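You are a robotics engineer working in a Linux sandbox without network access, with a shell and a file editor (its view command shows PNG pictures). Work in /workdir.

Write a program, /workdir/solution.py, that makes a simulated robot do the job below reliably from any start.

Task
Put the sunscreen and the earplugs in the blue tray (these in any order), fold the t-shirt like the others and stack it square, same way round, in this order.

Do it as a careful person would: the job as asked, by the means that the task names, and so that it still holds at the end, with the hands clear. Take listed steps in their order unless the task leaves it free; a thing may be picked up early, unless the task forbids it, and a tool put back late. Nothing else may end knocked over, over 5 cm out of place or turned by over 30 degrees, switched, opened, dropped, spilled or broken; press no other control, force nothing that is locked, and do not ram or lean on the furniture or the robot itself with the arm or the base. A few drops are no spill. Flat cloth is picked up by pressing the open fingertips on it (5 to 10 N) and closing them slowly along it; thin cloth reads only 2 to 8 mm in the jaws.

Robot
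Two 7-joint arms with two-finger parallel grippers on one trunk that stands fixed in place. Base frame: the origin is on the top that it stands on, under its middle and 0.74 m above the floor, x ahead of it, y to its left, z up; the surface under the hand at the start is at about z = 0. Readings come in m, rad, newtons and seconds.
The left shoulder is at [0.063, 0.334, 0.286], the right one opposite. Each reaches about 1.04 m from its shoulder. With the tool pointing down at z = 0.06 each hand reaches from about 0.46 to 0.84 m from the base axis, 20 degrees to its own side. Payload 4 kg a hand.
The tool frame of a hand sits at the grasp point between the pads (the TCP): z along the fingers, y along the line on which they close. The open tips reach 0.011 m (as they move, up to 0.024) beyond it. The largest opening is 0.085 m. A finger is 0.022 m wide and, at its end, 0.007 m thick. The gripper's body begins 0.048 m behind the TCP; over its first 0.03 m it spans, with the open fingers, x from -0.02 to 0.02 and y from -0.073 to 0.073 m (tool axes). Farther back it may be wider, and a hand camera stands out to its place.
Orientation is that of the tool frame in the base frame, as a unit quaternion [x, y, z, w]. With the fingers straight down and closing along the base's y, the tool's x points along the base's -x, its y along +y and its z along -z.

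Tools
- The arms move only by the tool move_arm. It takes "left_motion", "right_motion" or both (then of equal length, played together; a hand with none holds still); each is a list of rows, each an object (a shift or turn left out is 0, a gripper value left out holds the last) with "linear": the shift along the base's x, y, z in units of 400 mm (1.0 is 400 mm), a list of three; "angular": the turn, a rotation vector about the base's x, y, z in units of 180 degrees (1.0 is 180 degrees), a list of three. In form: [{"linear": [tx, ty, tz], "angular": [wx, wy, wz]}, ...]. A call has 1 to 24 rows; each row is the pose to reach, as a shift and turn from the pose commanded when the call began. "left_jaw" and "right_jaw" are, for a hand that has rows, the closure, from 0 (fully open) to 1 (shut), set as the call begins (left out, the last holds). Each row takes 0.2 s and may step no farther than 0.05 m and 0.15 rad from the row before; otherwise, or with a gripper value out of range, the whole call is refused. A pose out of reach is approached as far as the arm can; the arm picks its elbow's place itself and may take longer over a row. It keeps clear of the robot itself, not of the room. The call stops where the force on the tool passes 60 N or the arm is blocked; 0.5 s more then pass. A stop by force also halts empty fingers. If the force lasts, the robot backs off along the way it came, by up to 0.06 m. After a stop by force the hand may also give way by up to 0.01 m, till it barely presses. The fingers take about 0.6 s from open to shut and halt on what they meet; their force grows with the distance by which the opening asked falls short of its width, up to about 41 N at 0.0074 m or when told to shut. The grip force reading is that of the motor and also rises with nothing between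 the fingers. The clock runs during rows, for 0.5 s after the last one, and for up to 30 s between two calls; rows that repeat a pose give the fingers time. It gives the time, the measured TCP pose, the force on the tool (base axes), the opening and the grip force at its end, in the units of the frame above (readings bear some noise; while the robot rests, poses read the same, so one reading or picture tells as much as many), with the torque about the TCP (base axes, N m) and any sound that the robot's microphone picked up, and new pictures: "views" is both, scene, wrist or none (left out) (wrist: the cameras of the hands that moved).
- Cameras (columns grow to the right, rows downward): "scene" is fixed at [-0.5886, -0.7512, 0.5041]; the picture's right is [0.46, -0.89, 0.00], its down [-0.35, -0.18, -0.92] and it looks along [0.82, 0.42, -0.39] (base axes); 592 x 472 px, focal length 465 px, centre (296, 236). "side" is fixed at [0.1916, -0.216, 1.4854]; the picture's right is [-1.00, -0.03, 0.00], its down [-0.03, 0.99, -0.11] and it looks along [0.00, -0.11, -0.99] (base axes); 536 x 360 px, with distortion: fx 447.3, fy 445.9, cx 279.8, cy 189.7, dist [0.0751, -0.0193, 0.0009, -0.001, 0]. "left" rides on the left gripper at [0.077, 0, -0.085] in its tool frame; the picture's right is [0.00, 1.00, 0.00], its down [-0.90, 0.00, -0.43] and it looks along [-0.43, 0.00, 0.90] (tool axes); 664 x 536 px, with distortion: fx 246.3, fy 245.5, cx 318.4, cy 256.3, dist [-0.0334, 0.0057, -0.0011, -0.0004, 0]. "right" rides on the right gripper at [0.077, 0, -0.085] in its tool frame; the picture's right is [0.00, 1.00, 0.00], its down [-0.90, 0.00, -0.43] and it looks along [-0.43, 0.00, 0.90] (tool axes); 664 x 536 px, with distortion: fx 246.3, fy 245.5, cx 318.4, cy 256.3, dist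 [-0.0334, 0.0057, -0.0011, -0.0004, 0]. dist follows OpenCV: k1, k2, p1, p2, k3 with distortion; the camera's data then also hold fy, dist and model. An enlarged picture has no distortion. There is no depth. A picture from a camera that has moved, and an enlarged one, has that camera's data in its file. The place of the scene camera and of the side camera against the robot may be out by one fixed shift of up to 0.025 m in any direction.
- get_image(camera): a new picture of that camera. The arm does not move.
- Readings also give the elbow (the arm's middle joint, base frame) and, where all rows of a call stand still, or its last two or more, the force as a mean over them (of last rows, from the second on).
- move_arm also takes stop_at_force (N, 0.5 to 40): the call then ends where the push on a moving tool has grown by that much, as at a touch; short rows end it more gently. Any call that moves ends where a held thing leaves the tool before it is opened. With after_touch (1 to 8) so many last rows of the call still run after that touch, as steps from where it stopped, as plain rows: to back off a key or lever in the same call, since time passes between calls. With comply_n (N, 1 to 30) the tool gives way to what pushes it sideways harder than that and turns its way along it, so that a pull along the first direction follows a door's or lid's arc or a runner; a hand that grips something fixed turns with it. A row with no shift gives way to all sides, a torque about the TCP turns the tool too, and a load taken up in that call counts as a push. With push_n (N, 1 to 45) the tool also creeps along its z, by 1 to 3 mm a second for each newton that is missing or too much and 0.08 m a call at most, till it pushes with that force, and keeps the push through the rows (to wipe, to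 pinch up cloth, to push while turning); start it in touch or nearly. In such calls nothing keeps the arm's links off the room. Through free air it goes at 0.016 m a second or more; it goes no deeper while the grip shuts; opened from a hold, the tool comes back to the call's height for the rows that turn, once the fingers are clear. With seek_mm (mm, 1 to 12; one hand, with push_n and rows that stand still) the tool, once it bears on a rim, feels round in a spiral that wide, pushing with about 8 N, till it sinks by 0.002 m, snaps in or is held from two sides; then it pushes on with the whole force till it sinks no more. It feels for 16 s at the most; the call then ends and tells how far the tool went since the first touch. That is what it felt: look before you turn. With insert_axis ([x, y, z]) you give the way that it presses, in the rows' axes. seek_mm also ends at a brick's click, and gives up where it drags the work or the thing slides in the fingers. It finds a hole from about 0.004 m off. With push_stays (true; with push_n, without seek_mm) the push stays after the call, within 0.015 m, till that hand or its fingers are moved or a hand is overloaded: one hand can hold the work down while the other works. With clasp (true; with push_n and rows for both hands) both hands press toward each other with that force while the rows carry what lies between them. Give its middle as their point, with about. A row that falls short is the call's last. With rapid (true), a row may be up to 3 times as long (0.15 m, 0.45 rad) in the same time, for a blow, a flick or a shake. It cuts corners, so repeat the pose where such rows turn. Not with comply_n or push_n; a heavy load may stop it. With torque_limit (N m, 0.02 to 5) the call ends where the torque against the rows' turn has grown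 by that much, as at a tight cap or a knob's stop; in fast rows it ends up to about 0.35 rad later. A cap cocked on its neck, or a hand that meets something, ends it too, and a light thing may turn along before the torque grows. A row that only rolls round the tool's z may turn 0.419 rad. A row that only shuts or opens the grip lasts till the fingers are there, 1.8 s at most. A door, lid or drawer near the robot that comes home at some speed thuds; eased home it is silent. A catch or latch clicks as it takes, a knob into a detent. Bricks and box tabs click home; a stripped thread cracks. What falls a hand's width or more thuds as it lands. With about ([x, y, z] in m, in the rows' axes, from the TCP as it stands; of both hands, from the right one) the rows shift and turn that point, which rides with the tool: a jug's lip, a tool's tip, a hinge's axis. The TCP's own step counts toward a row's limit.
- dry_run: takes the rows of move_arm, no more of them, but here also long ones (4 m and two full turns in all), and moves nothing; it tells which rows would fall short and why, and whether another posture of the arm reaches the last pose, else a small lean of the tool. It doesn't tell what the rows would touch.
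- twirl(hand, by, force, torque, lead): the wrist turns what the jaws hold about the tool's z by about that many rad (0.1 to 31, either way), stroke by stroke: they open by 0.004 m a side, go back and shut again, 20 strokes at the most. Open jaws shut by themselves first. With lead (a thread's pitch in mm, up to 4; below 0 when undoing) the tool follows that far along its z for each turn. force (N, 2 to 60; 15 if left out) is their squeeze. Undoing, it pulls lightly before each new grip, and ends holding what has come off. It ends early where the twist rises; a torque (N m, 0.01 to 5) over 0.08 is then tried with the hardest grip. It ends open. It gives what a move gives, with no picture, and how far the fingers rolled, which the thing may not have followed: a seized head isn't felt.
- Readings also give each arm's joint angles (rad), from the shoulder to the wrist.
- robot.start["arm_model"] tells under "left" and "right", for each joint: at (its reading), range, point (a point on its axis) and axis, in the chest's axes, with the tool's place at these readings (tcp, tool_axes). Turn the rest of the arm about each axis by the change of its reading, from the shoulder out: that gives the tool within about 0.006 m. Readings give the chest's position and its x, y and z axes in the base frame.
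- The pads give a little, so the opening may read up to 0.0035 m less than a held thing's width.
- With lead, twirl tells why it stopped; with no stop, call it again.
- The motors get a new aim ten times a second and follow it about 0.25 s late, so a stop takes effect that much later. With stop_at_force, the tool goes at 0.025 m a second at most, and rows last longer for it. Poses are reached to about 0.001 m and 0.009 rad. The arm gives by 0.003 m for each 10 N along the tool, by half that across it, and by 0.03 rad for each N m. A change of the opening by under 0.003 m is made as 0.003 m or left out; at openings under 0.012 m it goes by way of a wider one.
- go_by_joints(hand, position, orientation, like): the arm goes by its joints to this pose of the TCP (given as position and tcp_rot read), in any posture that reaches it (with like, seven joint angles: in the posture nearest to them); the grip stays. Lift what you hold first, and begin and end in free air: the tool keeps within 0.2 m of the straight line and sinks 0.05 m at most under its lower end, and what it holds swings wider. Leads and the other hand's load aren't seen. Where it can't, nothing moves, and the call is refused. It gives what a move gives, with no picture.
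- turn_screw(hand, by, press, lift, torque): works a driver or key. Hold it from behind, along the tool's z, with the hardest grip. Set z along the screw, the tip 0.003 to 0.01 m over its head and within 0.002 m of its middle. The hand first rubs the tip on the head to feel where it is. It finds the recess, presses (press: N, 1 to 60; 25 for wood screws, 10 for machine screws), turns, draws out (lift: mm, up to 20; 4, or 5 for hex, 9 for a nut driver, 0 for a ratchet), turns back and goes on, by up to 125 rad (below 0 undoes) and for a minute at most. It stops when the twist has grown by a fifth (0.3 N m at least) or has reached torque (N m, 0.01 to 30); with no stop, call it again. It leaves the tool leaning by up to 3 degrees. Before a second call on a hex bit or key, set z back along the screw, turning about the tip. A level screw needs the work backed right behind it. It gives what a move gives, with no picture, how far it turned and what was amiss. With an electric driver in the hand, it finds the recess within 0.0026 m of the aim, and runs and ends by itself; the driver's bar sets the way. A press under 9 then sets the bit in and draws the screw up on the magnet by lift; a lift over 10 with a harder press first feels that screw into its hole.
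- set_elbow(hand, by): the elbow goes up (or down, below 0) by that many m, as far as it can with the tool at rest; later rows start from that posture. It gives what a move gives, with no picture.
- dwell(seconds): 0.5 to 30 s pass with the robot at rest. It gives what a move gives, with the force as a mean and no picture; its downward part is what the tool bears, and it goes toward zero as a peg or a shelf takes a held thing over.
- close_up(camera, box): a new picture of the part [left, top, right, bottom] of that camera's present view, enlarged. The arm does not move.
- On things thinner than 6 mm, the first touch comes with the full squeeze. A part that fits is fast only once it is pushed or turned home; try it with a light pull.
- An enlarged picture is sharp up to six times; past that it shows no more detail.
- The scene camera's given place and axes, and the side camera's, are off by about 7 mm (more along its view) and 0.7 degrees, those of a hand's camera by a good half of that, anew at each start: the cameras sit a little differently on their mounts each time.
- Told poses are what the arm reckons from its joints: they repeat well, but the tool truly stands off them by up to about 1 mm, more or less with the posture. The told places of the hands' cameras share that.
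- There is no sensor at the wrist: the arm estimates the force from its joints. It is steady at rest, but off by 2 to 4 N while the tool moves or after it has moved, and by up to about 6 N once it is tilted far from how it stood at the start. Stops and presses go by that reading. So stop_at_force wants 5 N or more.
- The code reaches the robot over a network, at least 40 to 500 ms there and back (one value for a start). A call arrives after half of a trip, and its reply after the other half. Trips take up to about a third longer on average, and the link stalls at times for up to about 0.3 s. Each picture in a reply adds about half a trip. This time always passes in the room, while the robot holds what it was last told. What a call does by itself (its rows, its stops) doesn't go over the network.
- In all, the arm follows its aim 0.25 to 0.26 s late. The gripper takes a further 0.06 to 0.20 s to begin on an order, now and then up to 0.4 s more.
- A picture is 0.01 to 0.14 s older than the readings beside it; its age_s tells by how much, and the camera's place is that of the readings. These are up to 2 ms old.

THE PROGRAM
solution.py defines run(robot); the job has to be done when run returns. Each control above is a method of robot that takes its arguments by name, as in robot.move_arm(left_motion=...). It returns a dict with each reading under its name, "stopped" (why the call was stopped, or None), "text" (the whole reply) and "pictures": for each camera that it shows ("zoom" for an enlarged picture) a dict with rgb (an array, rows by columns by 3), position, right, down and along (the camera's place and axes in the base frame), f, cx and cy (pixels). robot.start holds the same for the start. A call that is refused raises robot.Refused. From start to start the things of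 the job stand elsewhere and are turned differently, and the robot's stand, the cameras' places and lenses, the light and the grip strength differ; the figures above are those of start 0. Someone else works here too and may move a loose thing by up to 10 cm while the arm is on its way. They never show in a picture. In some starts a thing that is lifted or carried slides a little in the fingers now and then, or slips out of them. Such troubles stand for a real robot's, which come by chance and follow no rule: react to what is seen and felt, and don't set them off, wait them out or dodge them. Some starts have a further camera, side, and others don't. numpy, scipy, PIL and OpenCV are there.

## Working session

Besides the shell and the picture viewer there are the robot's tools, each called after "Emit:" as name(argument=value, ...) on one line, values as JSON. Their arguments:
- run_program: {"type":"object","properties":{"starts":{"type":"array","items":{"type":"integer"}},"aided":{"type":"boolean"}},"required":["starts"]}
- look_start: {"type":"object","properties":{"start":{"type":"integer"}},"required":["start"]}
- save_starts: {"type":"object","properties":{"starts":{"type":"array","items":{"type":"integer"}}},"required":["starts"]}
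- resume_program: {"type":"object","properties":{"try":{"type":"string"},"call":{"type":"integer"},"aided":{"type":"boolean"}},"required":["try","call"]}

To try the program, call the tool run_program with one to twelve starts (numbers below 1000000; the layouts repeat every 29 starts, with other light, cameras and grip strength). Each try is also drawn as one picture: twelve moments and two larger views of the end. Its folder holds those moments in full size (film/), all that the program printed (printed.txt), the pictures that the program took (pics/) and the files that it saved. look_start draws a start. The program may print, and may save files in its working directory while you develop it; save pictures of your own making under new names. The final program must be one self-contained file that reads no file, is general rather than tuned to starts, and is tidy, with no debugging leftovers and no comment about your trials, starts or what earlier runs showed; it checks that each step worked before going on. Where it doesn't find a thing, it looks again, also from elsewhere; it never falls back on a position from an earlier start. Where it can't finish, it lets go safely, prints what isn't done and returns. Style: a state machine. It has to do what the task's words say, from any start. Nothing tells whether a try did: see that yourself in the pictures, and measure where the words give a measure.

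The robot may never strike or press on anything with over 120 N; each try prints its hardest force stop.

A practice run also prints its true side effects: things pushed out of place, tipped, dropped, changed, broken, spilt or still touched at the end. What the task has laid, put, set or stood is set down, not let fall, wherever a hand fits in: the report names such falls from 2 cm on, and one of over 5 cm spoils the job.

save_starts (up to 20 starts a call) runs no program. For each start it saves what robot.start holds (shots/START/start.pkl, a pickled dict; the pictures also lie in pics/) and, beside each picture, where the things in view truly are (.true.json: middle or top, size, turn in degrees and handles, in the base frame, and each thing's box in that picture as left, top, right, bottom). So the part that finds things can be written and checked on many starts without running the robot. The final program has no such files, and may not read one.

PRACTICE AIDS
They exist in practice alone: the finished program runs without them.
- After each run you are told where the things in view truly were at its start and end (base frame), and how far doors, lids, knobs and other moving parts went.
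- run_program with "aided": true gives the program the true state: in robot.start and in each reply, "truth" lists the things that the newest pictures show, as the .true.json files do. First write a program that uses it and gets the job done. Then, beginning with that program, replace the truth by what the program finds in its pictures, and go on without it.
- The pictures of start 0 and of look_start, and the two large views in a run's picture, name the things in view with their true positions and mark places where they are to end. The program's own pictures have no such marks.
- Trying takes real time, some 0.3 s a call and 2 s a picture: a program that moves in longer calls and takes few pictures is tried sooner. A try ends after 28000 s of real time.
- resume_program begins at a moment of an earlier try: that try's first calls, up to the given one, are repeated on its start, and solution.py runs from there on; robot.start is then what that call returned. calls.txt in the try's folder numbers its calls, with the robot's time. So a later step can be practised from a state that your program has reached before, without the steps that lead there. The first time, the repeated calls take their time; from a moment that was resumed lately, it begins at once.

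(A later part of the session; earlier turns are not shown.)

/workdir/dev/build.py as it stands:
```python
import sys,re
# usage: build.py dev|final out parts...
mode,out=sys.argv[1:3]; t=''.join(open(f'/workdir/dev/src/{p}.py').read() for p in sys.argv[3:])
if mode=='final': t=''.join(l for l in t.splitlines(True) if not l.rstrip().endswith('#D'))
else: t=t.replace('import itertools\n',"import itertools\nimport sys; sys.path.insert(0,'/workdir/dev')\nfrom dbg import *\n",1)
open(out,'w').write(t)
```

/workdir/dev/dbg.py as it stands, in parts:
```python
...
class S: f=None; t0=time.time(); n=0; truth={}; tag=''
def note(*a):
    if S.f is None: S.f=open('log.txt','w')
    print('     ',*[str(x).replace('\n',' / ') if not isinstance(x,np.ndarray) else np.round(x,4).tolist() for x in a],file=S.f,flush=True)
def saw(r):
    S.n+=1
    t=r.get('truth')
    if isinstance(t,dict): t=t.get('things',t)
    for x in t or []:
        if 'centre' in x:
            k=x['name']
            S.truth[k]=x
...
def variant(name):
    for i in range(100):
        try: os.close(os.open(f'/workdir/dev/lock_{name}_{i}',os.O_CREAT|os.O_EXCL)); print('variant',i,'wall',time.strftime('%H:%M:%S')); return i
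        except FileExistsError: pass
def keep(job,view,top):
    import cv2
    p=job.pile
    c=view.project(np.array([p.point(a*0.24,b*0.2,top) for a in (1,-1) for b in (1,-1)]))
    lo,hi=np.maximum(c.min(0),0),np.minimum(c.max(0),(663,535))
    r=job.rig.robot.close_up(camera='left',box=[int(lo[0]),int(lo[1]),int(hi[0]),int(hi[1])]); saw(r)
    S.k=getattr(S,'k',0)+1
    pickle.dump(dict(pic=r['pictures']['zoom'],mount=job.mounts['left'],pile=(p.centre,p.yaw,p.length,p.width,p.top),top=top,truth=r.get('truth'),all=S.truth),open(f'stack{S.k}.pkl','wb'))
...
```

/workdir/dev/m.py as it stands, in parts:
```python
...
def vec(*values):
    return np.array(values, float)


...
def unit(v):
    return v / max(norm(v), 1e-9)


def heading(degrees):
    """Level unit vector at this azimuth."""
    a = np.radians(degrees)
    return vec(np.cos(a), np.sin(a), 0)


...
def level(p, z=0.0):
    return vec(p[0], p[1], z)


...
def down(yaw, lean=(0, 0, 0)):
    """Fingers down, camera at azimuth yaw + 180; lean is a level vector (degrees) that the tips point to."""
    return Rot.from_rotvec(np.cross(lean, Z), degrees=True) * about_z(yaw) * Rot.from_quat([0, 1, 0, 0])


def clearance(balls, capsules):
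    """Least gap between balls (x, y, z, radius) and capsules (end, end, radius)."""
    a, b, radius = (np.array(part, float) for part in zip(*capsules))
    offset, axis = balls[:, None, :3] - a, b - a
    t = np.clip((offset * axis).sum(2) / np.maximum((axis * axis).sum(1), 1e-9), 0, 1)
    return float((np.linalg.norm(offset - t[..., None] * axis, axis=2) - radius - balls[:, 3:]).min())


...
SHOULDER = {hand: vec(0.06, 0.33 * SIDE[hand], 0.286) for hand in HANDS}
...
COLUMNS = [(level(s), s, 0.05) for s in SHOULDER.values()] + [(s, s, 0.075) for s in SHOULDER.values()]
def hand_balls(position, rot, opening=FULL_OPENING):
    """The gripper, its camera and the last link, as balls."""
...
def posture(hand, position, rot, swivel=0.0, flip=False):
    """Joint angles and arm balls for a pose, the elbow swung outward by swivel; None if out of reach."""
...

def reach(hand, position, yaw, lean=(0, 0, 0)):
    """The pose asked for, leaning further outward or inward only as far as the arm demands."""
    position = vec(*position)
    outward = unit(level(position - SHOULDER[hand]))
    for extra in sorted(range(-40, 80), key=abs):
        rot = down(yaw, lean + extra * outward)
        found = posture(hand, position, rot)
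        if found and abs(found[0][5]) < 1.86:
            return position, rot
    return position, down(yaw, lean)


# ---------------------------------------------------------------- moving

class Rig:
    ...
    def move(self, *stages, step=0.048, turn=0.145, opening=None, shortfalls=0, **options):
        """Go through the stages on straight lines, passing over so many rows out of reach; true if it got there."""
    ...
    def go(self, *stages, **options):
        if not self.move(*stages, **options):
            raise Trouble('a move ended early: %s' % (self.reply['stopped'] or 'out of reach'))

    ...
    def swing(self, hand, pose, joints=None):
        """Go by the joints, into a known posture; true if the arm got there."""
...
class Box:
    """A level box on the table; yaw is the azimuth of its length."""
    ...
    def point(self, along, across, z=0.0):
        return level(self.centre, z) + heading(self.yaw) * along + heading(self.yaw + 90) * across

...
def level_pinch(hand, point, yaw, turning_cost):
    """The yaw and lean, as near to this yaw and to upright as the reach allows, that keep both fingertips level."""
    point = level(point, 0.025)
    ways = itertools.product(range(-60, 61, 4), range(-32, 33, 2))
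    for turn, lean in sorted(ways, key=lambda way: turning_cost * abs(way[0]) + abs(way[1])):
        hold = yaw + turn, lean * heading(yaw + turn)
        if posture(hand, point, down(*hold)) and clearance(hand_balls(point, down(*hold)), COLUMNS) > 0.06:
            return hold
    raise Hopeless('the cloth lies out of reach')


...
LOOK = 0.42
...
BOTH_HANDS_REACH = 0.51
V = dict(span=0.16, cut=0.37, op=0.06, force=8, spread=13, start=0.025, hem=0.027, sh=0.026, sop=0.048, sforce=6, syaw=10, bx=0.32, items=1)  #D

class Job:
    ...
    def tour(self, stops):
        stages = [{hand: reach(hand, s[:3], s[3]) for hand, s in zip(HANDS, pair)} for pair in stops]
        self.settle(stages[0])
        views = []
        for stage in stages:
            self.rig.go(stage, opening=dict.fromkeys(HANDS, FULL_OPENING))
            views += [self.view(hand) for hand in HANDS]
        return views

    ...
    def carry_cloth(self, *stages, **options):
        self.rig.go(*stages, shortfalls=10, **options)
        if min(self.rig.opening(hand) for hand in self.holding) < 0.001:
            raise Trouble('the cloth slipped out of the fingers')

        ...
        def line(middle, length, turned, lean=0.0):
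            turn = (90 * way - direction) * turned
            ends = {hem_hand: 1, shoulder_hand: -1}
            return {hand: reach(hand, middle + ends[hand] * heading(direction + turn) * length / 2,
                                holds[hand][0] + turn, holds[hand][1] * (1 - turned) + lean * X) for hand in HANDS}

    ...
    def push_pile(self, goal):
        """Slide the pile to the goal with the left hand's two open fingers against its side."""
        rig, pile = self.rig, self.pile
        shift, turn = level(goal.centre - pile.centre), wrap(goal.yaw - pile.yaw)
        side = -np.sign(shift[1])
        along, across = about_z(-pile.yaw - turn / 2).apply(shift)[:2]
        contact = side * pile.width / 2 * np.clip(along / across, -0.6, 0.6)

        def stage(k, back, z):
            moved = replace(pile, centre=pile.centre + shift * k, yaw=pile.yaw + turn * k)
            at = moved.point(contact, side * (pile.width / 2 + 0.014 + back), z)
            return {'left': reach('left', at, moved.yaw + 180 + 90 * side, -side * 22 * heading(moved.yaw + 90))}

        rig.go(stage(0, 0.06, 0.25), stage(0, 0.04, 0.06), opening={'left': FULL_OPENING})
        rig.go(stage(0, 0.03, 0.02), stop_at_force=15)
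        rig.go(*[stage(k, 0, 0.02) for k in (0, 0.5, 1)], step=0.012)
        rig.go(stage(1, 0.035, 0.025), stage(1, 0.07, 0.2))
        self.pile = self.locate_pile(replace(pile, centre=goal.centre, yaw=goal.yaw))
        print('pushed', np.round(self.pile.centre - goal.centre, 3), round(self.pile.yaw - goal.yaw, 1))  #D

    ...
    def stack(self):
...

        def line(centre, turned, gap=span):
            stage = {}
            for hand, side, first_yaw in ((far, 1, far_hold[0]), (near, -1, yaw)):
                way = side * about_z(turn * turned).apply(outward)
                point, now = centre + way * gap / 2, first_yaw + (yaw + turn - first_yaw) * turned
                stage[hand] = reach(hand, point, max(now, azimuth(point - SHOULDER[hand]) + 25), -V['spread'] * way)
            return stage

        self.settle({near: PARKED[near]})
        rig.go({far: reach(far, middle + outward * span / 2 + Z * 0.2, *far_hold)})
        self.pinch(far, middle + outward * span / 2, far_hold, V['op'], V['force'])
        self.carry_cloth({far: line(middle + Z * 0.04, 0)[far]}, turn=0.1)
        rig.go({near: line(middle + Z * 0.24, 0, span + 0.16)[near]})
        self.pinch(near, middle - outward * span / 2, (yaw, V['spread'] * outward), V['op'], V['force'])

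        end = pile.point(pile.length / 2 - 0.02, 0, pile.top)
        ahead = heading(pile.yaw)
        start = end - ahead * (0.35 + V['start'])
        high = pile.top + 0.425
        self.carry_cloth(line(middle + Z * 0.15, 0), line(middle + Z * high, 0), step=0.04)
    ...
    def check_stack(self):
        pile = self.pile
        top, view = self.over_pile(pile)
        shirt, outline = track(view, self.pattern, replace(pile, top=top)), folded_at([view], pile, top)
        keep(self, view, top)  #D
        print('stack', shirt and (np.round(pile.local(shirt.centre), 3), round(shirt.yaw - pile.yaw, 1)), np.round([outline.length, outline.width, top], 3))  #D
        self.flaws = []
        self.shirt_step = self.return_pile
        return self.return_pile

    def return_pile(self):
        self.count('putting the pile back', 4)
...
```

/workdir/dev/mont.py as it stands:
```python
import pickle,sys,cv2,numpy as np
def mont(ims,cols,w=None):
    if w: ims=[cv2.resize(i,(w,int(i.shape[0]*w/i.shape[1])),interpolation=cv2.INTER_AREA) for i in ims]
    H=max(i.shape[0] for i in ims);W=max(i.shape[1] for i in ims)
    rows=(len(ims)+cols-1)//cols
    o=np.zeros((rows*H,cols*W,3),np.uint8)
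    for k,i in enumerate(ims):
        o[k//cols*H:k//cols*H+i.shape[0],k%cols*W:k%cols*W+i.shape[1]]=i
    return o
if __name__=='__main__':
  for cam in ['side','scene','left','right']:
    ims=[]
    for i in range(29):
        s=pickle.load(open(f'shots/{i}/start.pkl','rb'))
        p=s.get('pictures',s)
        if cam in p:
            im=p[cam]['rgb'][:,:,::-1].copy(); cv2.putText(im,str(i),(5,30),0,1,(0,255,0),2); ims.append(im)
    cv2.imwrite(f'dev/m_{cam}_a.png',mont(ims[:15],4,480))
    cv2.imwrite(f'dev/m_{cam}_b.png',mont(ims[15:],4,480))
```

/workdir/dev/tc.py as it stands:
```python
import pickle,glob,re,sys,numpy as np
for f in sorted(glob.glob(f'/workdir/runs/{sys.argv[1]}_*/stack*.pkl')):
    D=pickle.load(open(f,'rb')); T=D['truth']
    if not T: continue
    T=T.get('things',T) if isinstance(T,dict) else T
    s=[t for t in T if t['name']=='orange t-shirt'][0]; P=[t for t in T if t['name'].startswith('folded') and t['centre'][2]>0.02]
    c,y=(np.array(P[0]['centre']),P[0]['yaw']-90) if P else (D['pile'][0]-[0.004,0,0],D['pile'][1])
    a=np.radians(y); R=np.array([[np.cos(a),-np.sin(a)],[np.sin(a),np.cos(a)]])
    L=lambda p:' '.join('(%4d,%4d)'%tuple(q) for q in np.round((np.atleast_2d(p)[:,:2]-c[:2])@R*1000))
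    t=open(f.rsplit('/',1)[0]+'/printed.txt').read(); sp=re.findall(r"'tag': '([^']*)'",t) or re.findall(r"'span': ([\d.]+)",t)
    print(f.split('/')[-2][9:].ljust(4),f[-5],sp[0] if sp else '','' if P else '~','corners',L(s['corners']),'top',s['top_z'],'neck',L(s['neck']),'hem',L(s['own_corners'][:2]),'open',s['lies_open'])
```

```bash
cd /workdir/dev && python - <<'E'
p='src/a_base.py'; t=open(p).read()
old=t[t.index("def reach(hand"):t.index("# ---------------------------------------------------------------- moving")]
new='''def pivoted(position, rot):
    """The pose of a hand that stood upright at the position and has tilted about its fingertips."""
    return position - 0.02 * (rot.apply(Z) + Z), rot


def reach(hand, position, yaw, lean=(0, 0, 0)):
    """The pose asked for, leaning further outward or inward only as far as the arm demands."""
    outward = unit(level(position - SHOULDER[hand]))
    for extra in sorted(range(-40, 80), key=abs):
        pose = pivoted(position, down(yaw, lean + extra * outward))
        found = posture(hand, *pose)
        if found and abs(found[0][5]) < 1.86:
            return pose
    return pivoted(position, down(yaw, lean))


'''
t=t.replace(old,new); open(p,'w').write(t)
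p='src/c_plan.py'; t=open(p).read()
t=t.replace("""        if posture(hand, point, down(*hold)) and clearance(hand_balls(point, down(*hold)), COLUMNS) > 0.06:""","""        pose = pivoted(point, down(*hold))
        if posture(hand, *pose) and clearance(hand_balls(*pose), COLUMNS) > 0.06:""")
open(p,'w').write(t)
p='src/d_job.py'; t=open(p).read()
t=t.replace("pile.width / 2 + 0.014 + back","pile.width / 2 + 0.0065 + back")
t=t.replace("rig.go(stage(0, 0.03, 0.02), stop_at_force=15)","rig.go(stage(0, 0.03, 0.0215), stop_at_force=15)").replace("stage(k, 0, 0.02) for k","stage(k, 0, 0.0215) for k")
t=t.replace("def line(centre, turned, gap=span):","def line(centre, turned, gap=span + V['stretch']):")
t=t.replace("self.carry_cloth({far: line(middle + Z * 0.04, 0)[far]}, turn=0.1)","self.carry_cloth({far: line(middle + Z * 0.04, 0, span)[far]}, turn=0.1)")
t=t.replace("V = dict(span=0.16, cut=0.37,","V = dict(span=0.16, stretch=0.01, cut=0.378,").replace("sop=0.048","sop=0.052")
t=t.replace("keep(self, view, top)  #D","keep(self, view, top); side_view(self, reach('right', pile.point(0, -0.38, 0.15), 90 + pile.yaw, 65 * heading(90 + pile.yaw)), reach('right', vec(0.45, -0.35, LOOK), 180))  #D")
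t=t.replace("""        self.shirt_step = self.return_pile
        return self.return_pile
""","""        self.shirt_step = self.return_pile
        if not V['items']: return None  #D
        return self.return_pile
""",1)
t=t.replace("reach(hand, s[:3], s[3])","reach(hand, vec(*s[:3]), s[3])")
open(p,'w').write(t)
E
cat >> dbg.py <<'E'
def side_view(job,pose,back):
    g=job.rig
    try:
        up=(pose[0]+np.array([0,0,0.15]),pose[1])
        if g.swing('right',up) and g.move({'right':pose},opening={'right':0.0853}):
            r=g.robot.close_up(camera='right',box=[120,130,520,330]); saw(r)
            import cv2; cv2.imwrite(f'side{S.k}.png',r['pictures']['zoom']['rgb'][::-1,::-1,::-1].copy())
            g.move({'right':up})
        g.swing('right',back)
    except Exception as e: note('side view',repr(e))
E
cat > var.py <<'E'
from dbg import variant
def choose(job,V):
    B=job.tray.centre[1]<-0.55
    k=variant(('B' if B else 'A')+'16')
    u=dict(items=0)
    u.update(zip(('span','stretch','spread'),((0.16,0.005,12),(0.16,0.017,10),(0.145,0.017,13),(0.145,0.03,10),(0.175,0.005,9),(0.13,0.03,14))[k%6]))
    u['tag']=f"{u['span']} {u['stretch']}"
    V.update(u); print(u); return k
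E
python build.py dev m.py a_base b_see c_plan d_job; for v in "0.16,0.005,12" "0.16,0.017,10" "0.145,0.017,13" "0.145,0.03,10" "0.175,0.005,9" "0.13,0.03,14"; do echo $v; python mock.py "dict(zip(('span','stretch','spread'),($v)))" 0 1 7 25; done
python - <<'E'
from m import *
for c in ((0.41,0.51),(0.365,0.308),(0.34,0.24),(0.45,0.33)):
    pile=Box(vec(*c,0),0,0.36,0.28,0.04)
    p=reach('right', pile.point(0, -0.38, 0.15), 90 + pile.yaw, 65 * heading(90 + pile.yaw)); q=posture('right',*p)
    print(p[0],p[1].apply(Z),q and np.round(np.degrees(q[0])), hand_balls(*p)[:,2].min(), q and q[1][:,2].min())
E
```

```text
0.16,0.005,12
0 -0.73 182/0 220/20 180/10 | S:lq6=2@32 S:rq4=4@27
1 -0.33 185/0 195/0 180/0 | S:arms=17@35 S:reach r=-1@37
7 -0.68 185/0 195/20 180/2 | S:lq6=3@32 S:rq4=7@27 S:arms=29@31 S:reach r=-1@35
25 -0.78 185/0 227/20 180/30 | S:lq6=-1@32 S:rq4=4@27 S:arms=27@27 S:wrap r=-1@27
0.16,0.017,10
0 -0.73 182/0 220/20 180/10 | S:lq6=3@32 S:rq4=6@27 S:arms=28@27
1 -0.33 185/0 195/0 180/0 | S:arms=16@35 S:reach r=-1@37
7 -0.68 185/0 195/20 180/2 | S:lq6=4@32 S:rq4=8@27 S:arms=30@30 S:reach r=-1@35
25 -0.78 185/0 227/20 180/30 | S:lq6=-0@32 S:rq4=4@27 S:arms=24@27 S:wrap r=-1@27
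0.145,0.017,13
0 -0.73 182/0 220/20 180/8 | S:lq6=1@32 S:rq4=4@27 S:arms=27@27
1 -0.33 185/0 195/0 180/0 | S:arms=18@35 S:reach r=-1@37
7 -0.68 185/0 195/20 180/2 | S:lq6=3@32 S:rq4=7@27 S:arms=30@27 S:reach r=-1@35
25 -0.78 185/0 227/20 180/28 | S:lq6=-2@32 S:rq4=3@27 S:rq5=9@27 S:rq7=4@27 S:arms=21@27 S:wrap r=-1@27
0.145,0.03,10
0 -0.73 182/0 220/20 180/8 | S:lq6=3@32 S:rq4=7@27 S:arms=15@27
1 -0.33 185/0 195/0 180/0 | S:arms=16@35 S:reach r=-1@37
7 -0.68 185/0 195/20 180/2 | S:lq6=4@32 S:arms=18@27 S:reach r=-1@35
25 -0.78 185/0 227/20 180/28 | S:lq6=-0@32 S:rq4=5@27 S:arms=11@27
0.175,0.005,9
0 -0.73 182/0 220/20 180/12 | S:lq6=3@32 S:rq4=6@27
1 -0.33 185/0 195/0 180/0 | S:arms=16@35 S:reach r=-1@37
7 -0.68 185/0 195/20 180/4 | S:rq4=8@27 S:arms=28@30 S:reach r=-1@35
25 -0.78 185/0 227/20 180/30 | S:lq6=0@32 S:rq4=4@27
0.13,0.03,14
0 -0.73 182/0 220/20 180/8 | S:lq6=1@32 S:rq4=5@27 S:arms=17@27
1 -0.33 185/0 195/0 180/0 | S:arms=17@35 S:reach r=-1@37
7 -0.68 185/0 195/20 180/0 | S:lq6=2@32 S:rq4=7@27 S:arms=21@27 S:reach r=-1@35
25 -0.78 185/0 227/20 180/26 | S:lq6=-2@32 S:rq4=3@27 S:rq5=7@27 S:rq7=2@27 S:arms=12@27 S:wrap r=-1@27
[0.41       0.11187384 0.13845237] [ 5.55111512e-17  9.06307787e-01 -4.22618262e-01] [  25.   47.    0.  119. -108.   60.  -15.] 0.10403957650895415 0.2692527172435605
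[ 0.365      -0.09012616  0.13845237] [ 5.55111512e-17  9.06307787e-01 -4.22618262e-01] [ -8.  45.   0. 133. -82.  65.  -2.] 0.10403957650895415 0.2692527172435605
[ 0.34       -0.15812616  0.13845237] [ 5.55111512e-17  9.06307787e-01 -4.22618262e-01] [-21.  45.   0. 134. -69.  65.  -1.] 0.10403957650895415 0.2692527172435605
[ 0.45       -0.06812616  0.13845237] [ 5.55111512e-17  9.06307787e-01 -4.22618262e-01] [ -3.  47.   0. 118. -80.  67. -17.] 0.10403957650895415 0.2692527172435605
```

```bash
cd /workdir/dev && sed -i 's/(0.145,0.03,10)/(0.145,0.03,12)/; s/(0.13,0.03,14)/(0.13,0.03,15)/' var.py && rm -f lock_*; python build.py dev ../solution.py a_base b_see c_plan d_job
```

```text
(no output)
```

Emit:
run_program(starts=[23,0,10,7,18,8,2,11,20,17,6,9], aided=true)

```text
start 23: the program ran to its end; ended at 204 s after 90 calls; force stops 0; side effects: tee pile was pushed out of place; picture: runs/016_start23/film.png
truly, at the start (base frame, m): sunscreen middle [0.008, 0.213, 0.056], turned 94.0 degrees; blue tray top [0.44, -0.33, 0.004], turned 90.0 degrees; earplugs middle [0.233, -0.234, 0.023], turned 128.0 degrees; orange t-shirt middle [0.434, 0.14, 0.011], its own corners (two of the hem, then the upper outer ends) [[0.662, -0.144, 0.002], [0.64, 0.333, 0.001], [0.32, 0.507, 0.009], [0.351, -0.182, 0.001]], the middle of its top edge [0.238, 0.174, 0.002], 65% lying open; blue tray middle [0.44, -0.33, 0.02], turned 90.0 degrees
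truly, at the end (base frame, m): sunscreen middle [0.008, 0.213, 0.056], turned 94.0 degrees; blue tray top [0.44, -0.33, 0.004], turned 90.0 degrees; earplugs middle [0.233, -0.234, 0.023], turned 128.0 degrees; orange t-shirt middle [0.432, 0.514, 0.053], its own corners (two of the hem, then the upper outer ends) [[0.343, 0.435, 0.052], [0.32, 0.563, 0.049], [0.327, 0.521, 0.051], [0.323, 0.487, 0.058]], the middle of its top edge [0.245, 0.516, 0.041], 31% lying open; folded orange t-shirt middle [0.421, 0.508, 0.029], turned 93.0 degrees; blue tray middle [0.44, -0.33, 0.02], turned 90.0 degrees; folded orange t-shirt middle [0.425, 0.514, 0.01], turned 91.0 degrees
variant 0 wall 04:58:10
{'items': 0, 'span': 0.16, 'stretch': 0.005, 'spread': 12, 'tag': '0.16 0.005'}
pinch right 6.0 4.8
pinch left 5.2 7.2
held [6.1, 4.5]
strip [0.697 0.284]
pushed [ 0.008 -0.004  0.   ] 3.0
pinch right 8.0 8.0
pinch left 8.6 7.2
held [7.7, 7.7]
stack (array([0.002, 0.01 ]), np.float64(-1.0)) [0.338 0.294 0.066]
Not done: the sunscreen is not in the tray; the earplugs is not in the tray; the pile is not back in its place.

start 0: the program ran to its end; ended at 208 s after 86 calls; force stops 0; side effects: none; picture: runs/016_start0/film.png
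truly, at the start (base frame, m): sunscreen middle [0.085, -0.174, 0.056], turned 50.0 degrees; blue tray top [0.44, -0.73, 0.004], turned 90.0 degrees; earplugs middle [0.081, -0.612, 0.023], turned 139.0 degrees; orange t-shirt middle [0.414, -0.278, 0.011], its own corners (two of the hem, then the upper outer ends) [[0.64, -0.563, 0.002], [0.62, -0.086, 0.001], [0.301, 0.089, 0.009], [0.329, -0.6, 0.001]], the middle of its top edge [0.217, -0.243, 0.002], 65% lying open; blue tray middle [0.44, -0.73, 0.02], turned 90.0 degrees; folded orange t-shirt middle [0.365, 0.308, 0.029], turned 92.0 degrees
truly, at the end (base frame, m): sunscreen middle [0.085, -0.174, 0.056], turned 50.0 degrees; blue tray top [0.44, -0.73, 0.004], turned 90.0 degrees; earplugs middle [0.081, -0.612, 0.023], turned 139.0 degrees; orange t-shirt middle [0.374, 0.296, 0.05], its own corners (two of the hem, then the upper outer ends) [[0.291, 0.208, 0.043], [0.256, 0.375, 0.046], [0.268, 0.307, 0.04], [0.274, 0.279, 0.044]], the middle of its top edge [0.18, 0.281, 0.041], 33% lying open; folded orange t-shirt middle [0.366, 0.308, 0.029], turned 92.0 degrees; folded orange t-shirt middle [0.37, 0.314, 0.01], turned 90.0 degrees
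variant 4 wall 04:58:55
{'items': 0, 'span': 0.175, 'stretch': 0.005, 'spread': 9, 'tag': '0.175 0.005'}
pinch left 6.6 2.9
pinch right 6.6 5.0
held [2.9, 3.6]
strip [0.677 0.287]
pinch left 9.1 7.9
pinch right 8.6 7.9
held [8.3, 7.6]
stack (array([-0.02 , -0.009]), np.float64(1.5)) [0.346 0.322 0.06 ]
Not done: the sunscreen is not in the tray; the earplugs is not in the tray.

start 10: the program ran to its end; ended at 239 s after 90 calls; force stops 0; side effects: tee pile was pushed out of place; picture: runs/016_start10/film.png
truly, at the start (base frame, m): sunscreen middle [0.027, 0.188, 0.056], turned 127.0 degrees; blue tray top [0.44, -0.33, 0.004], turned 90.0 degrees; earplugs middle [0.173, -0.218, 0.023], turned 42.0 degrees; orange t-shirt middle [0.396, 0.137, 0.011], its own corners (two of the hem, then the upper outer ends) [[0.625, -0.146, 0.002], [0.601, 0.331, 0.001], [0.281, 0.504, 0.009], [0.314, -0.185, 0.001]], the middle of its top edge [0.199, 0.171, 0.002], 65% lying open; blue tray middle [0.44, -0.33, 0.02], turned 90.0 degrees
truly, at the end (base frame, m): sunscreen middle [0.027, 0.188, 0.056], turned 127.0 degrees; blue tray top [0.44, -0.33, 0.004], turned 90.0 degrees; earplugs middle [0.173, -0.218, 0.023], turned 42.0 degrees; orange t-shirt middle [0.458, 0.517, 0.052], its own corners (two of the hem, then the upper outer ends) [[0.366, 0.446, 0.05], [0.351, 0.593, 0.053], [0.345, 0.518, 0.045], [0.369, 0.5, 0.062]], the middle of its top edge [0.262, 0.513, 0.041], 30% lying open; folded orange t-shirt middle [0.442, 0.505, 0.029], turned 93.0 degrees; blue tray middle [0.44, -0.33, 0.02], turned 90.0 degrees; folded orange t-shirt middle [0.447, 0.511, 0.01], turned 90.0 degrees
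variant 4 wall 04:59:04
{'items': 0, 'span': 0.175, 'stretch': 0.005, 'spread': 9, 'tag': '0.175 0.005'}
pinch right 6.4 4.3
pinch left 5.0 4.1
held [4.1, 4.3]
strip [0.693 0.274]
pushed [ 0.012 -0.003  0.   ] 3.0
pinch right 8.0 9.9
pinch left 9.6 8.4
held [7.6, 8.4]
stack (array([-0.008,  0.014]), np.float64(-1.5)) [0.336 0.291 0.068]
Not done: the sunscreen is not in the tray; the earplugs is not in the tray; the pile is not back in its place.

start 7: the program ran to its end; ended at 184 s after 86 calls; force stops 0; side effects: none; picture: runs/016_start7/film.png
truly, at the start (base frame, m): sunscreen middle [0.125, -0.085, 0.056], turned 172.0 degrees; blue tray top [0.44, -0.68, 0.004], turned 90.0 degrees; earplugs middle [0.07, -0.534, 0.023], turned 156.0 degrees; orange t-shirt middle [0.417, -0.202, 0.011], its own corners (two of the hem, then the upper outer ends) [[0.656, -0.477, 0.002], [0.614, -0.001, 0.002], [0.288, 0.16, 0.009], [0.347, -0.528, 0.001]], the middle of its top edge [0.218, -0.176, 0.002], 66% lying open; folded orange t-shirt middle [0.377, 0.365, 0.029], turned 100.0 degrees
truly, at the end (base frame, m): sunscreen middle [0.125, -0.085, 0.056], turned 172.0 degrees; blue tray top [0.44, -0.68, 0.004], turned 90.0 degrees; earplugs middle [0.07, -0.534, 0.023], turned 156.0 degrees; orange t-shirt middle [0.388, 0.369, 0.053], its own corners (two of the hem, then the upper outer ends) [[0.288, 0.276, 0.057], [0.275, 0.419, 0.043], [0.253, 0.399, 0.049], [0.315, 0.319, 0.061]], the middle of its top edge [0.217, 0.306, 0.041], 31% lying open; folded orange t-shirt middle [0.378, 0.366, 0.029], turned 100.0 degrees; folded orange t-shirt middle [0.382, 0.372, 0.01], turned 97.0 degrees
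variant 3 wall 04:58:37
{'items': 0, 'span': 0.145, 'stretch': 0.03, 'spread': 12, 'tag': '0.145 0.03'}
pinch left 6.0 3.6
pinch right 5.0 6.4
held [3.2, 3.6]
strip [0.695 0.281]
pinch left 8.0 8.0
pinch right 8.0 6.4
held [8.0, 6.4]
stack (array([-0.008, -0.002]), np.float64(-0.5)) [0.359 0.307 0.062]
Not done: the sunscreen is not in the tray; the earplugs is not in the tray.

start 18: the program ran to its end; ended at 216 s after 90 calls; force stops 0; side effects: tee pile was pushed out of place; picture: runs/016_start18/film.png
truly, at the start (base frame, m): sunscreen middle [0.153, 0.155, 0.056], turned 80.0 degrees; blue tray top [0.44, -0.33, 0.004], turned 90.0 degrees; earplugs middle [0.081, 0.061, 0.023], turned -14.0 degrees; orange t-shirt middle [0.404, 0.13, 0.011], its own corners (two of the hem, then the upper outer ends) [[0.638, -0.149, 0.002], [0.606, 0.328, 0.001], [0.282, 0.495, 0.009], [0.328, -0.194, 0.001]], the middle of its top edge [0.207, 0.16, 0.002], 65% lying open; blue tray middle [0.44, -0.33, 0.02], turned 90.0 degrees
truly, at the end (base frame, m): sunscreen middle [0.153, 0.155, 0.056], turned 80.0 degrees; blue tray top [0.44, -0.33, 0.004], turned 90.0 degrees; earplugs middle [0.081, 0.061, 0.023], turned -14.0 degrees; orange t-shirt middle [0.417, 0.517, 0.053], its own corners (two of the hem, then the upper outer ends) [[0.306, 0.436, 0.046], [0.29, 0.553, 0.044], [0.314, 0.531, 0.047], [0.324, 0.457, 0.056]], the middle of its top edge [0.232, 0.517, 0.041], 30% lying open; folded orange t-shirt middle [0.404, 0.507, 0.029], turned 93.0 degrees; blue tray middle [0.44, -0.33, 0.02], turned 90.0 degrees; folded orange t-shirt middle [0.409, 0.513, 0.01], turned 90.0 degrees
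variant 2 wall 04:58:15
{'items': 0, 'span': 0.145, 'stretch': 0.017, 'spread': 13, 'tag': '0.145 0.017'}
pinch right 8.3 5.2
pinch left 5.0 4.8
held [3.2, 4.4]
strip [0.693 0.28 ]
pushed [ 0.004 -0.002  0.   ] 3.0
pinch right 10.1 7.6
pinch left 8.0 8.4
held [7.6, 6.4]
stack (array([-0.002,  0.024]), np.float64(0.5)) [0.348 0.288 0.064]
Not done: the sunscreen is not in the tray; the earplugs is not in the tray; the pile is not back in its place.

start 8: the program ran to its end; ended at 205 s after 91 calls; force stops 0; side effects: none; picture: runs/016_start8/film.png
truly, at the start (base frame, m): sunscreen middle [0.04, -0.235, 0.056], turned -150.0 degrees; blue tray top [0.39, -0.68, 0.004], turned 90.0 degrees; earplugs middle [0.057, -0.75, 0.023], turned -5.0 degrees; orange t-shirt middle [0.367, -0.202, 0.011], its own corners (two of the hem, then the upper outer ends) [[0.606, -0.476, 0.002], [0.564, 0.0, 0.002], [0.237, 0.16, 0.009], [0.297, -0.528, 0.001]], the middle of its top edge [0.168, -0.176, 0.002], 66% lying open; blue tray middle [0.39, -0.68, 0.02], turned 90.0 degrees
truly, at the end (base frame, m): sunscreen middle [0.04, -0.235, 0.056], turned -150.0 degrees; blue tray top [0.39, -0.68, 0.004], turned 90.0 degrees; earplugs middle [0.057, -0.75, 0.023], turned -5.0 degrees; orange t-shirt middle [0.408, 0.385, 0.052], its own corners (two of the hem, then the upper outer ends) [[0.277, 0.309, 0.045], [0.324, 0.416, 0.047], [0.3, 0.429, 0.05], [0.335, 0.359, 0.047]], the middle of its top edge [0.223, 0.375, 0.041], 30% lying open; folded orange t-shirt middle [0.394, 0.384, 0.029], turned 87.0 degrees; folded orange t-shirt middle [0.399, 0.389, 0.01], turned 84.0 degrees
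variant 2 wall 04:58:15
{'items': 0, 'span': 0.145, 'stretch': 0.017, 'spread': 13, 'tag': '0.145 0.017'}
pinch left 6.0 4.1
pinch right 5.4 2.4
pinch right 9.2 4.3
held [4.1, 4.3]
strip [0.691 0.282]
pinch left 8.0 6.5
pinch right 8.6 8.4
held [5.5, 8.4]
stack (array([-0.01 ,  0.002]), np.float64(1.5)) [0.356 0.291 0.06 ]
Not done: the sunscreen is not in the tray; the earplugs is not in the tray.

start 2: the program ran to its end; ended at 255 s after 90 calls; force stops 0; side effects: tee pile was pushed out of place; picture: runs/016_start2/film.png
truly, at the start (base frame, m): sunscreen middle [0.059, -0.099, 0.056], turned 32.0 degrees; blue tray top [0.44, -0.43, 0.004], turned 90.0 degrees; earplugs middle [0.181, -0.278, 0.023], turned 151.0 degrees; orange t-shirt middle [0.433, 0.035, 0.011], its own corners (two of the hem, then the upper outer ends) [[0.665, -0.246, 0.002], [0.637, 0.231, 0.001], [0.315, 0.401, 0.009], [0.354, -0.288, 0.001]], the middle of its top edge [0.236, 0.067, 0.002], 65% lying open; blue tray middle [0.44, -0.43, 0.02], turned 90.0 degrees; padlock middle [0.08, -0.17, 0.008], turned -93.0 degrees
truly, at the end (base frame, m): sunscreen middle [0.059, -0.099, 0.056], turned 32.0 degrees; blue tray top [0.44, -0.43, 0.004], turned 90.0 degrees; earplugs middle [0.181, -0.278, 0.023], turned 151.0 degrees; orange t-shirt middle [0.45, 0.518, 0.052], its own corners (two of the hem, then the upper outer ends) [[0.338, 0.426, 0.057], [0.354, 0.554, 0.058], [0.343, 0.509, 0.051], [0.354, 0.492, 0.048]], the middle of its top edge [0.262, 0.526, 0.041], 31% lying open; folded orange t-shirt middle [0.442, 0.507, 0.029], turned 93.0 degrees; folded orange t-shirt middle [0.447, 0.514, 0.01], turned 90.0 degrees; blue tray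 middle [0.44, -0.43, 0.02], turned 90.0 degrees
variant 3 wall 04:59:00
{'items': 0, 'span': 0.145, 'stretch': 0.03, 'spread': 12, 'tag': '0.145 0.03'}
pinch right 8.7 4.8
pinch left 5.2 4.8
held [4.5, 4.5]
strip [0.686 0.277]
pushed [ 0.01  -0.002  0.   ] 2.0
pinch right 9.9 7.2
pinch left 9.0 7.5
held [7.5, 7.5]
stack (array([-0.01 ,  0.023]), np.float64(-4.0)) [0.344 0.294 0.066]
Not done: the sunscreen is not in the tray; the earplugs is not in the tray; the pile is not back in its place.

start 11: the program ran to its end; ended at 199 s after 91 calls; force stops 0; side effects: none; picture: runs/016_start11/film.png
truly, at the start (base frame, m): sunscreen middle [0.17, -0.387, 0.056], turned 78.0 degrees; blue tray top [0.44, -0.73, 0.004], turned 90.0 degrees; earplugs middle [0.107, -0.592, 0.023], turned -154.0 degrees; orange t-shirt middle [0.417, -0.252, 0.011], its own corners (two of the hem, then the upper outer ends) [[0.656, -0.526, 0.002], [0.614, -0.05, 0.002], [0.287, 0.11, 0.009], [0.347, -0.578, 0.001]], the middle of its top edge [0.218, -0.226, 0.002], 66% lying open; padlock middle [0.08, -0.47, 0.008], turned -93.0 degrees; folded orange t-shirt middle [0.438, 0.328, 0.029], turned 96.0 degrees; folded orange t-shirt middle [0.442, 0.334, 0.01], turned 93.0 degrees
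truly, at the end (base frame, m): sunscreen middle [0.17, -0.387, 0.056], turned 78.0 degrees; blue tray top [0.44, -0.73, 0.004], turned 90.0 degrees; earplugs middle [0.107, -0.592, 0.023], turned -154.0 degrees; orange t-shirt middle [0.447, 0.326, 0.052], its own corners (two of the hem, then the upper outer ends) [[0.338, 0.176, 0.042], [0.334, 0.373, 0.044], [0.308, 0.354, 0.047], [0.375, 0.303, 0.053]], the middle of its top edge [0.258, 0.304, 0.041], 32% lying open; folded orange t-shirt middle [0.439, 0.328, 0.029], turned 96.0 degrees; folded orange t-shirt middle [0.443, 0.334, 0.01], turned 93.0 degrees
variant 0 wall 04:58:11
{'items': 0, 'span': 0.16, 'stretch': 0.005, 'spread': 12, 'tag': '0.16 0.005'}
pinch left 6.4 3.3
pinch right 5.6 2.2
pinch right 9.0 3.7
held [3.3, 3.7]
strip [0.693 0.28 ]
pinch left 8.9 7.8
pinch right 8.0 7.8
held [6.7, 7.8]
stack (array([-0.012,  0.003]), np.float64(2.5)) [0.356 0.316 0.064]
Not done: the sunscreen is not in the tray; the earplugs is not in the tray.

start 20: the program ran to its end; ended at 215 s after 90 calls; force stops 0; side effects: tee pile was pushed out of place; picture: runs/016_start20/film.png
truly, at the start (base frame, m): sunscreen middle [0.04, 0.106, 0.056], turned 115.0 degrees; blue tray top [0.44, -0.33, 0.004], turned 90.0 degrees; earplugs middle [0.01, -0.218, 0.023], turned -114.0 degrees; orange t-shirt middle [0.415, 0.121, 0.011], its own corners (two of the hem, then the upper outer ends) [[0.664, -0.144, 0.002], [0.604, 0.329, 0.001], [0.272, 0.478, 0.009], [0.357, -0.207, 0.001]], the middle of its top edge [0.216, 0.139, 0.002], 66% lying open; blue tray middle [0.44, -0.33, 0.02], turned 90.0 degrees
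truly, at the end (base frame, m): sunscreen middle [0.04, 0.106, 0.056], turned 115.0 degrees; blue tray top [0.44, -0.33, 0.004], turned 90.0 degrees; earplugs middle [0.01, -0.218, 0.023], turned -114.0 degrees; orange t-shirt middle [0.418, 0.521, 0.053], its own corners (two of the hem, then the upper outer ends) [[0.314, 0.436, 0.048], [0.309, 0.57, 0.043], [0.317, 0.515, 0.047], [0.304, 0.471, 0.057]], the middle of its top edge [0.234, 0.513, 0.041], 31% lying open; folded orange t-shirt middle [0.407, 0.506, 0.029], turned 93.0 degrees; blue tray middle [0.44, -0.33, 0.02], turned 90.0 degrees; folded orange t-shirt middle [0.412, 0.512, 0.01], turned 91.0 degrees
variant 1 wall 04:58:13
{'items': 0, 'span': 0.16, 'stretch': 0.017, 'spread': 10, 'tag': '0.16 0.017'}
pinch right 6.2 4.6
pinch left 5.0 4.2
held [4.2, 4.6]
strip [0.69  0.277]
pushed [0.01  0.003 0.   ] 5.0
pinch right 8.0 7.6
pinch left 8.0 8.0
held [8.0, 7.6]
stack (array([-0.004,  0.022]), np.float64(0.0)) [0.339 0.297 0.068]
Not done: the sunscreen is not in the tray; the earplugs is not in the tray; the pile is not back in its place.

start 17: the program ran to its end; ended at 176 s after 86 calls; force stops 0; side effects: none; picture: runs/016_start17/film.png
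truly, at the start (base frame, m): sunscreen middle [0.064, -0.125, 0.056], turned -117.0 degrees; blue tray top [0.44, -0.73, 0.004], turned 90.0 degrees; earplugs middle [0.107, -0.612, 0.023], turned -123.0 degrees; orange t-shirt middle [0.407, -0.26, 0.011], its own corners (two of the hem, then the upper outer ends) [[0.634, -0.545, 0.002], [0.614, -0.068, 0.001], [0.294, 0.107, 0.009], [0.323, -0.582, 0.001]], the middle of its top edge [0.211, -0.226, 0.002], 65% lying open; padlock middle [0.08, -0.47, 0.008], turned -93.0 degrees; folded orange t-shirt middle [0.449, 0.322, 0.029], turned 87.0 degrees
truly, at the end (base frame, m): sunscreen middle [0.064, -0.125, 0.056], turned -117.0 degrees; blue tray top [0.44, -0.73, 0.004], turned 90.0 degrees; earplugs middle [0.107, -0.612, 0.023], turned -123.0 degrees; orange t-shirt middle [0.462, 0.321, 0.051], its own corners (two of the hem, then the upper outer ends) [[0.347, 0.236, 0.044], [0.338, 0.404, 0.043], [0.376, 0.353, 0.043], [0.358, 0.307, 0.048]], the middle of its top edge [0.279, 0.316, 0.041], 31% lying open; folded orange t-shirt middle [0.45, 0.322, 0.029], turned 87.0 degrees; folded orange t-shirt middle [0.455, 0.327, 0.01], turned 85.0 degrees
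variant 1 wall 04:58:13
{'items': 0, 'span': 0.16, 'stretch': 0.017, 'spread': 10, 'tag': '0.16 0.017'}
pinch left 6.0 3.2
pinch right 5.0 4.4
held [3.2, 4.8]
strip [0.687 0.278]
pinch left 8.0 7.1
pinch right 8.4 7.1
held [6.9, 6.9]
stack (array([-0.006,  0.002]), np.float64(3.5)) [0.348 0.302 0.064]
Not done: the sunscreen is not in the tray; the earplugs is not in the tray.

start 6: the program ran to its end; ended at 241 s after 90 calls; force stops 0; side effects: tee pile was pushed out of place; picture: runs/016_start6/film.png
truly, at the start (base frame, m): sunscreen middle [0.088, 0.222, 0.056], turned -18.0 degrees; blue tray top [0.44, -0.43, 0.004], turned 90.0 degrees; earplugs middle [0.112, -0.066, 0.023], turned 114.0 degrees; orange t-shirt middle [0.441, 0.028, 0.011], its own corners (two of the hem, then the upper outer ends) [[0.672, -0.252, 0.002], [0.643, 0.225, 0.001], [0.321, 0.394, 0.009], [0.362, -0.295, 0.001]], the middle of its top edge [0.243, 0.06, 0.002], 65% lying open; blue tray middle [0.44, -0.43, 0.02], turned 90.0 degrees
truly, at the end (base frame, m): sunscreen middle [0.088, 0.222, 0.056], turned -18.0 degrees; blue tray top [0.44, -0.43, 0.004], turned 90.0 degrees; earplugs middle [0.112, -0.066, 0.023], turned 114.0 degrees; orange t-shirt middle [0.411, 0.516, 0.051], its own corners (two of the hem, then the upper outer ends) [[0.276, 0.405, 0.042], [0.29, 0.575, 0.043], [0.321, 0.502, 0.054], [0.336, 0.501, 0.049]], the middle of its top edge [0.232, 0.524, 0.041], 31% lying open; folded orange t-shirt middle [0.408, 0.509, 0.029], turned 93.0 degrees; folded orange t-shirt middle [0.413, 0.515, 0.01], turned 91.0 degrees; blue tray middle [0.44, -0.43, 0.02], turned 90.0 degrees
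variant 5 wall 04:59:06
{'items': 0, 'span': 0.13, 'stretch': 0.03, 'spread': 15, 'tag': '0.13 0.03'}
pinch right 7.8 3.6
pinch left 5.2 6.3
held [5.1, 3.6]
strip [0.697 0.287]
pushed [ 0.    -0.002  0.   ] 2.0
pinch right 10.2 7.5
pinch left 8.0 8.4
held [8.1, 7.2]
stack (array([0.001, 0.016]), np.float64(-3.5)) [0.354 0.307 0.064]
Not done: the sunscreen is not in the tray; the earplugs is not in the tray; the pile is not back in its place.

start 9: the program ran to its end; ended at 190 s after 86 calls; force stops 0; side effects: none; picture: runs/016_start9/film.png
truly, at the start (base frame, m): sunscreen middle [0.12, -0.036, 0.056], turned 177.0 degrees; blue tray top [0.44, -0.73, 0.004], turned 90.0 degrees; earplugs middle [0.13, -0.666, 0.023], turned -28.0 degrees; orange t-shirt middle [0.413, -0.283, 0.011], its own corners (two of the hem, then the upper outer ends) [[0.652, -0.558, 0.002], [0.61, -0.082, 0.001], [0.284, 0.079, 0.009], [0.342, -0.609, 0.001]], the middle of its top edge [0.214, -0.257, 0.002], 65% lying open; blue tray middle [0.44, -0.73, 0.02], turned 90.0 degrees; folded orange t-shirt middle [0.371, 0.324, 0.029], turned 94.0 degrees
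truly, at the end (base frame, m): sunscreen middle [0.12, -0.036, 0.056], turned 177.0 degrees; blue tray top [0.44, -0.73, 0.004], turned 90.0 degrees; earplugs middle [0.13, -0.666, 0.023], turned -28.0 degrees; orange t-shirt middle [0.388, 0.325, 0.052], its own corners (two of the hem, then the upper outer ends) [[0.276, 0.204, 0.044], [0.3, 0.376, 0.045], [0.277, 0.331, 0.042], [0.295, 0.297, 0.046]], the middle of its top edge [0.203, 0.318, 0.041], 32% lying open; folded orange t-shirt middle [0.372, 0.324, 0.029], turned 94.0 degrees; folded orange t-shirt middle [0.377, 0.33, 0.01], turned 91.0 degrees
variant 5 wall 04:59:05
{'items': 0, 'span': 0.13, 'stretch': 0.03, 'spread': 15, 'tag': '0.13 0.03'}
pinch left 6.0 3.2
pinch right 5.0 5.1
held [2.9, 5.1]
strip [0.686 0.285]
pinch left 8.0 8.0
pinch right 8.0 8.0
held [7.6, 7.6]
stack (array([-0.008,  0.008]), np.float64(1.5)) [0.356 0.309 0.064]
Not done: the sunscreen is not in the tray; the earplugs is not in the tray.
```

```bash
cd /workdir/dev && python st.py 016 4 0.0011 && python tc.py 016 | sort -k3,4 && python - <<'E'
import cv2,glob,re
from mont import mont
ims=[]
for f in sorted(glob.glob('/workdir/runs/016_start*/side1.png')):
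    im=cv2.imread(f); im=cv2.resize(im,(460,int(im.shape[0]*460/im.shape[1])),interpolation=cv2.INTER_AREA); cv2.putText(im,re.findall(r'start\d+',f)[0],(4,14),0,0.5,(0,255,0),1); ims.append(im)
cv2.imwrite('o2.png',mont(ims,3))
E
```

```text
6    1 0.13 0.03  corners (-157, 174) (-159,-142) ( 149,-144) ( 162, 138) top 0.077 neck (-175,  24) hem (-137, -97) (-114,  72) open 0.31
9    1 0.13 0.03  corners (-163, 151) (-142,-157) ( 171,-145) ( 173, 146) top 0.077 neck (-169,   6) hem (-104,-113) ( -68,  57) open 0.32
18   1 0.145 0.017  corners (-156, 160) (-147,-134) ( 161,-127) ( 168, 151) top 0.086 neck (-171,  19) hem (-102, -66) (-111,  52) open 0.3
8    1 0.145 0.017  corners (-152,-143) ( 169,-134) ( 173, 136) (-172, 138) top 0.079 neck (-170, -18) hem (-113, -81) ( -72,  28) open 0.3
2    1 0.145 0.03  corners (-164, 167) (-163,-124) ( 157,-126) ( 175, 145) top 0.08 neck (-179,  28) hem (-108, -75) ( -85,  52) open 0.31
7    1 0.145 0.03  corners (-152, 162) (-149,-145) ( 167,-149) ( 167, 141) top 0.08 neck (-169, -31) hem (-104, -73) ( -92,  70) open 0.31
11   1 0.16 0.005  corners (-164, 155) (-154,-156) ( 175,-130) ( 165, 138) top 0.077 neck (-183,  -5) hem (-116,-141) (-100,  56) open 0.32
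23   1 0.16 0.005  corners (-158, 164) (-159,-137) ( 157,-138) ( 171, 141) top 0.082 neck (-175,  17) hem ( -82, -69) ( -98,  60) open 0.31
17   1 0.16 0.017  corners (-174, 132) (-147,-152) ( 180,-122) ( 160, 154) top 0.078 neck (-170, -15) hem ( -98, -91) (-116,  76) open 0.31
20   1 0.16 0.017  corners (-159, 170) (-152,-138) ( 171,-115) ( 171, 154) top 0.081 neck (-172,  16) hem ( -97, -65) ( -95,  69) open 0.31
0    1 0.175 0.005  corners (-175, 150) (-155,-162) ( 179,-143) ( 172, 130) top 0.071 neck (-187, -20) hem ( -78, -97) (-108,  71) open 0.33
10   1 0.175 0.005  corners (-160, 164) (-167,-127) ( 168,-132) ( 174, 128) top 0.083 neck (-179,  17) hem ( -79, -55) ( -86,  93) open 0.3
```

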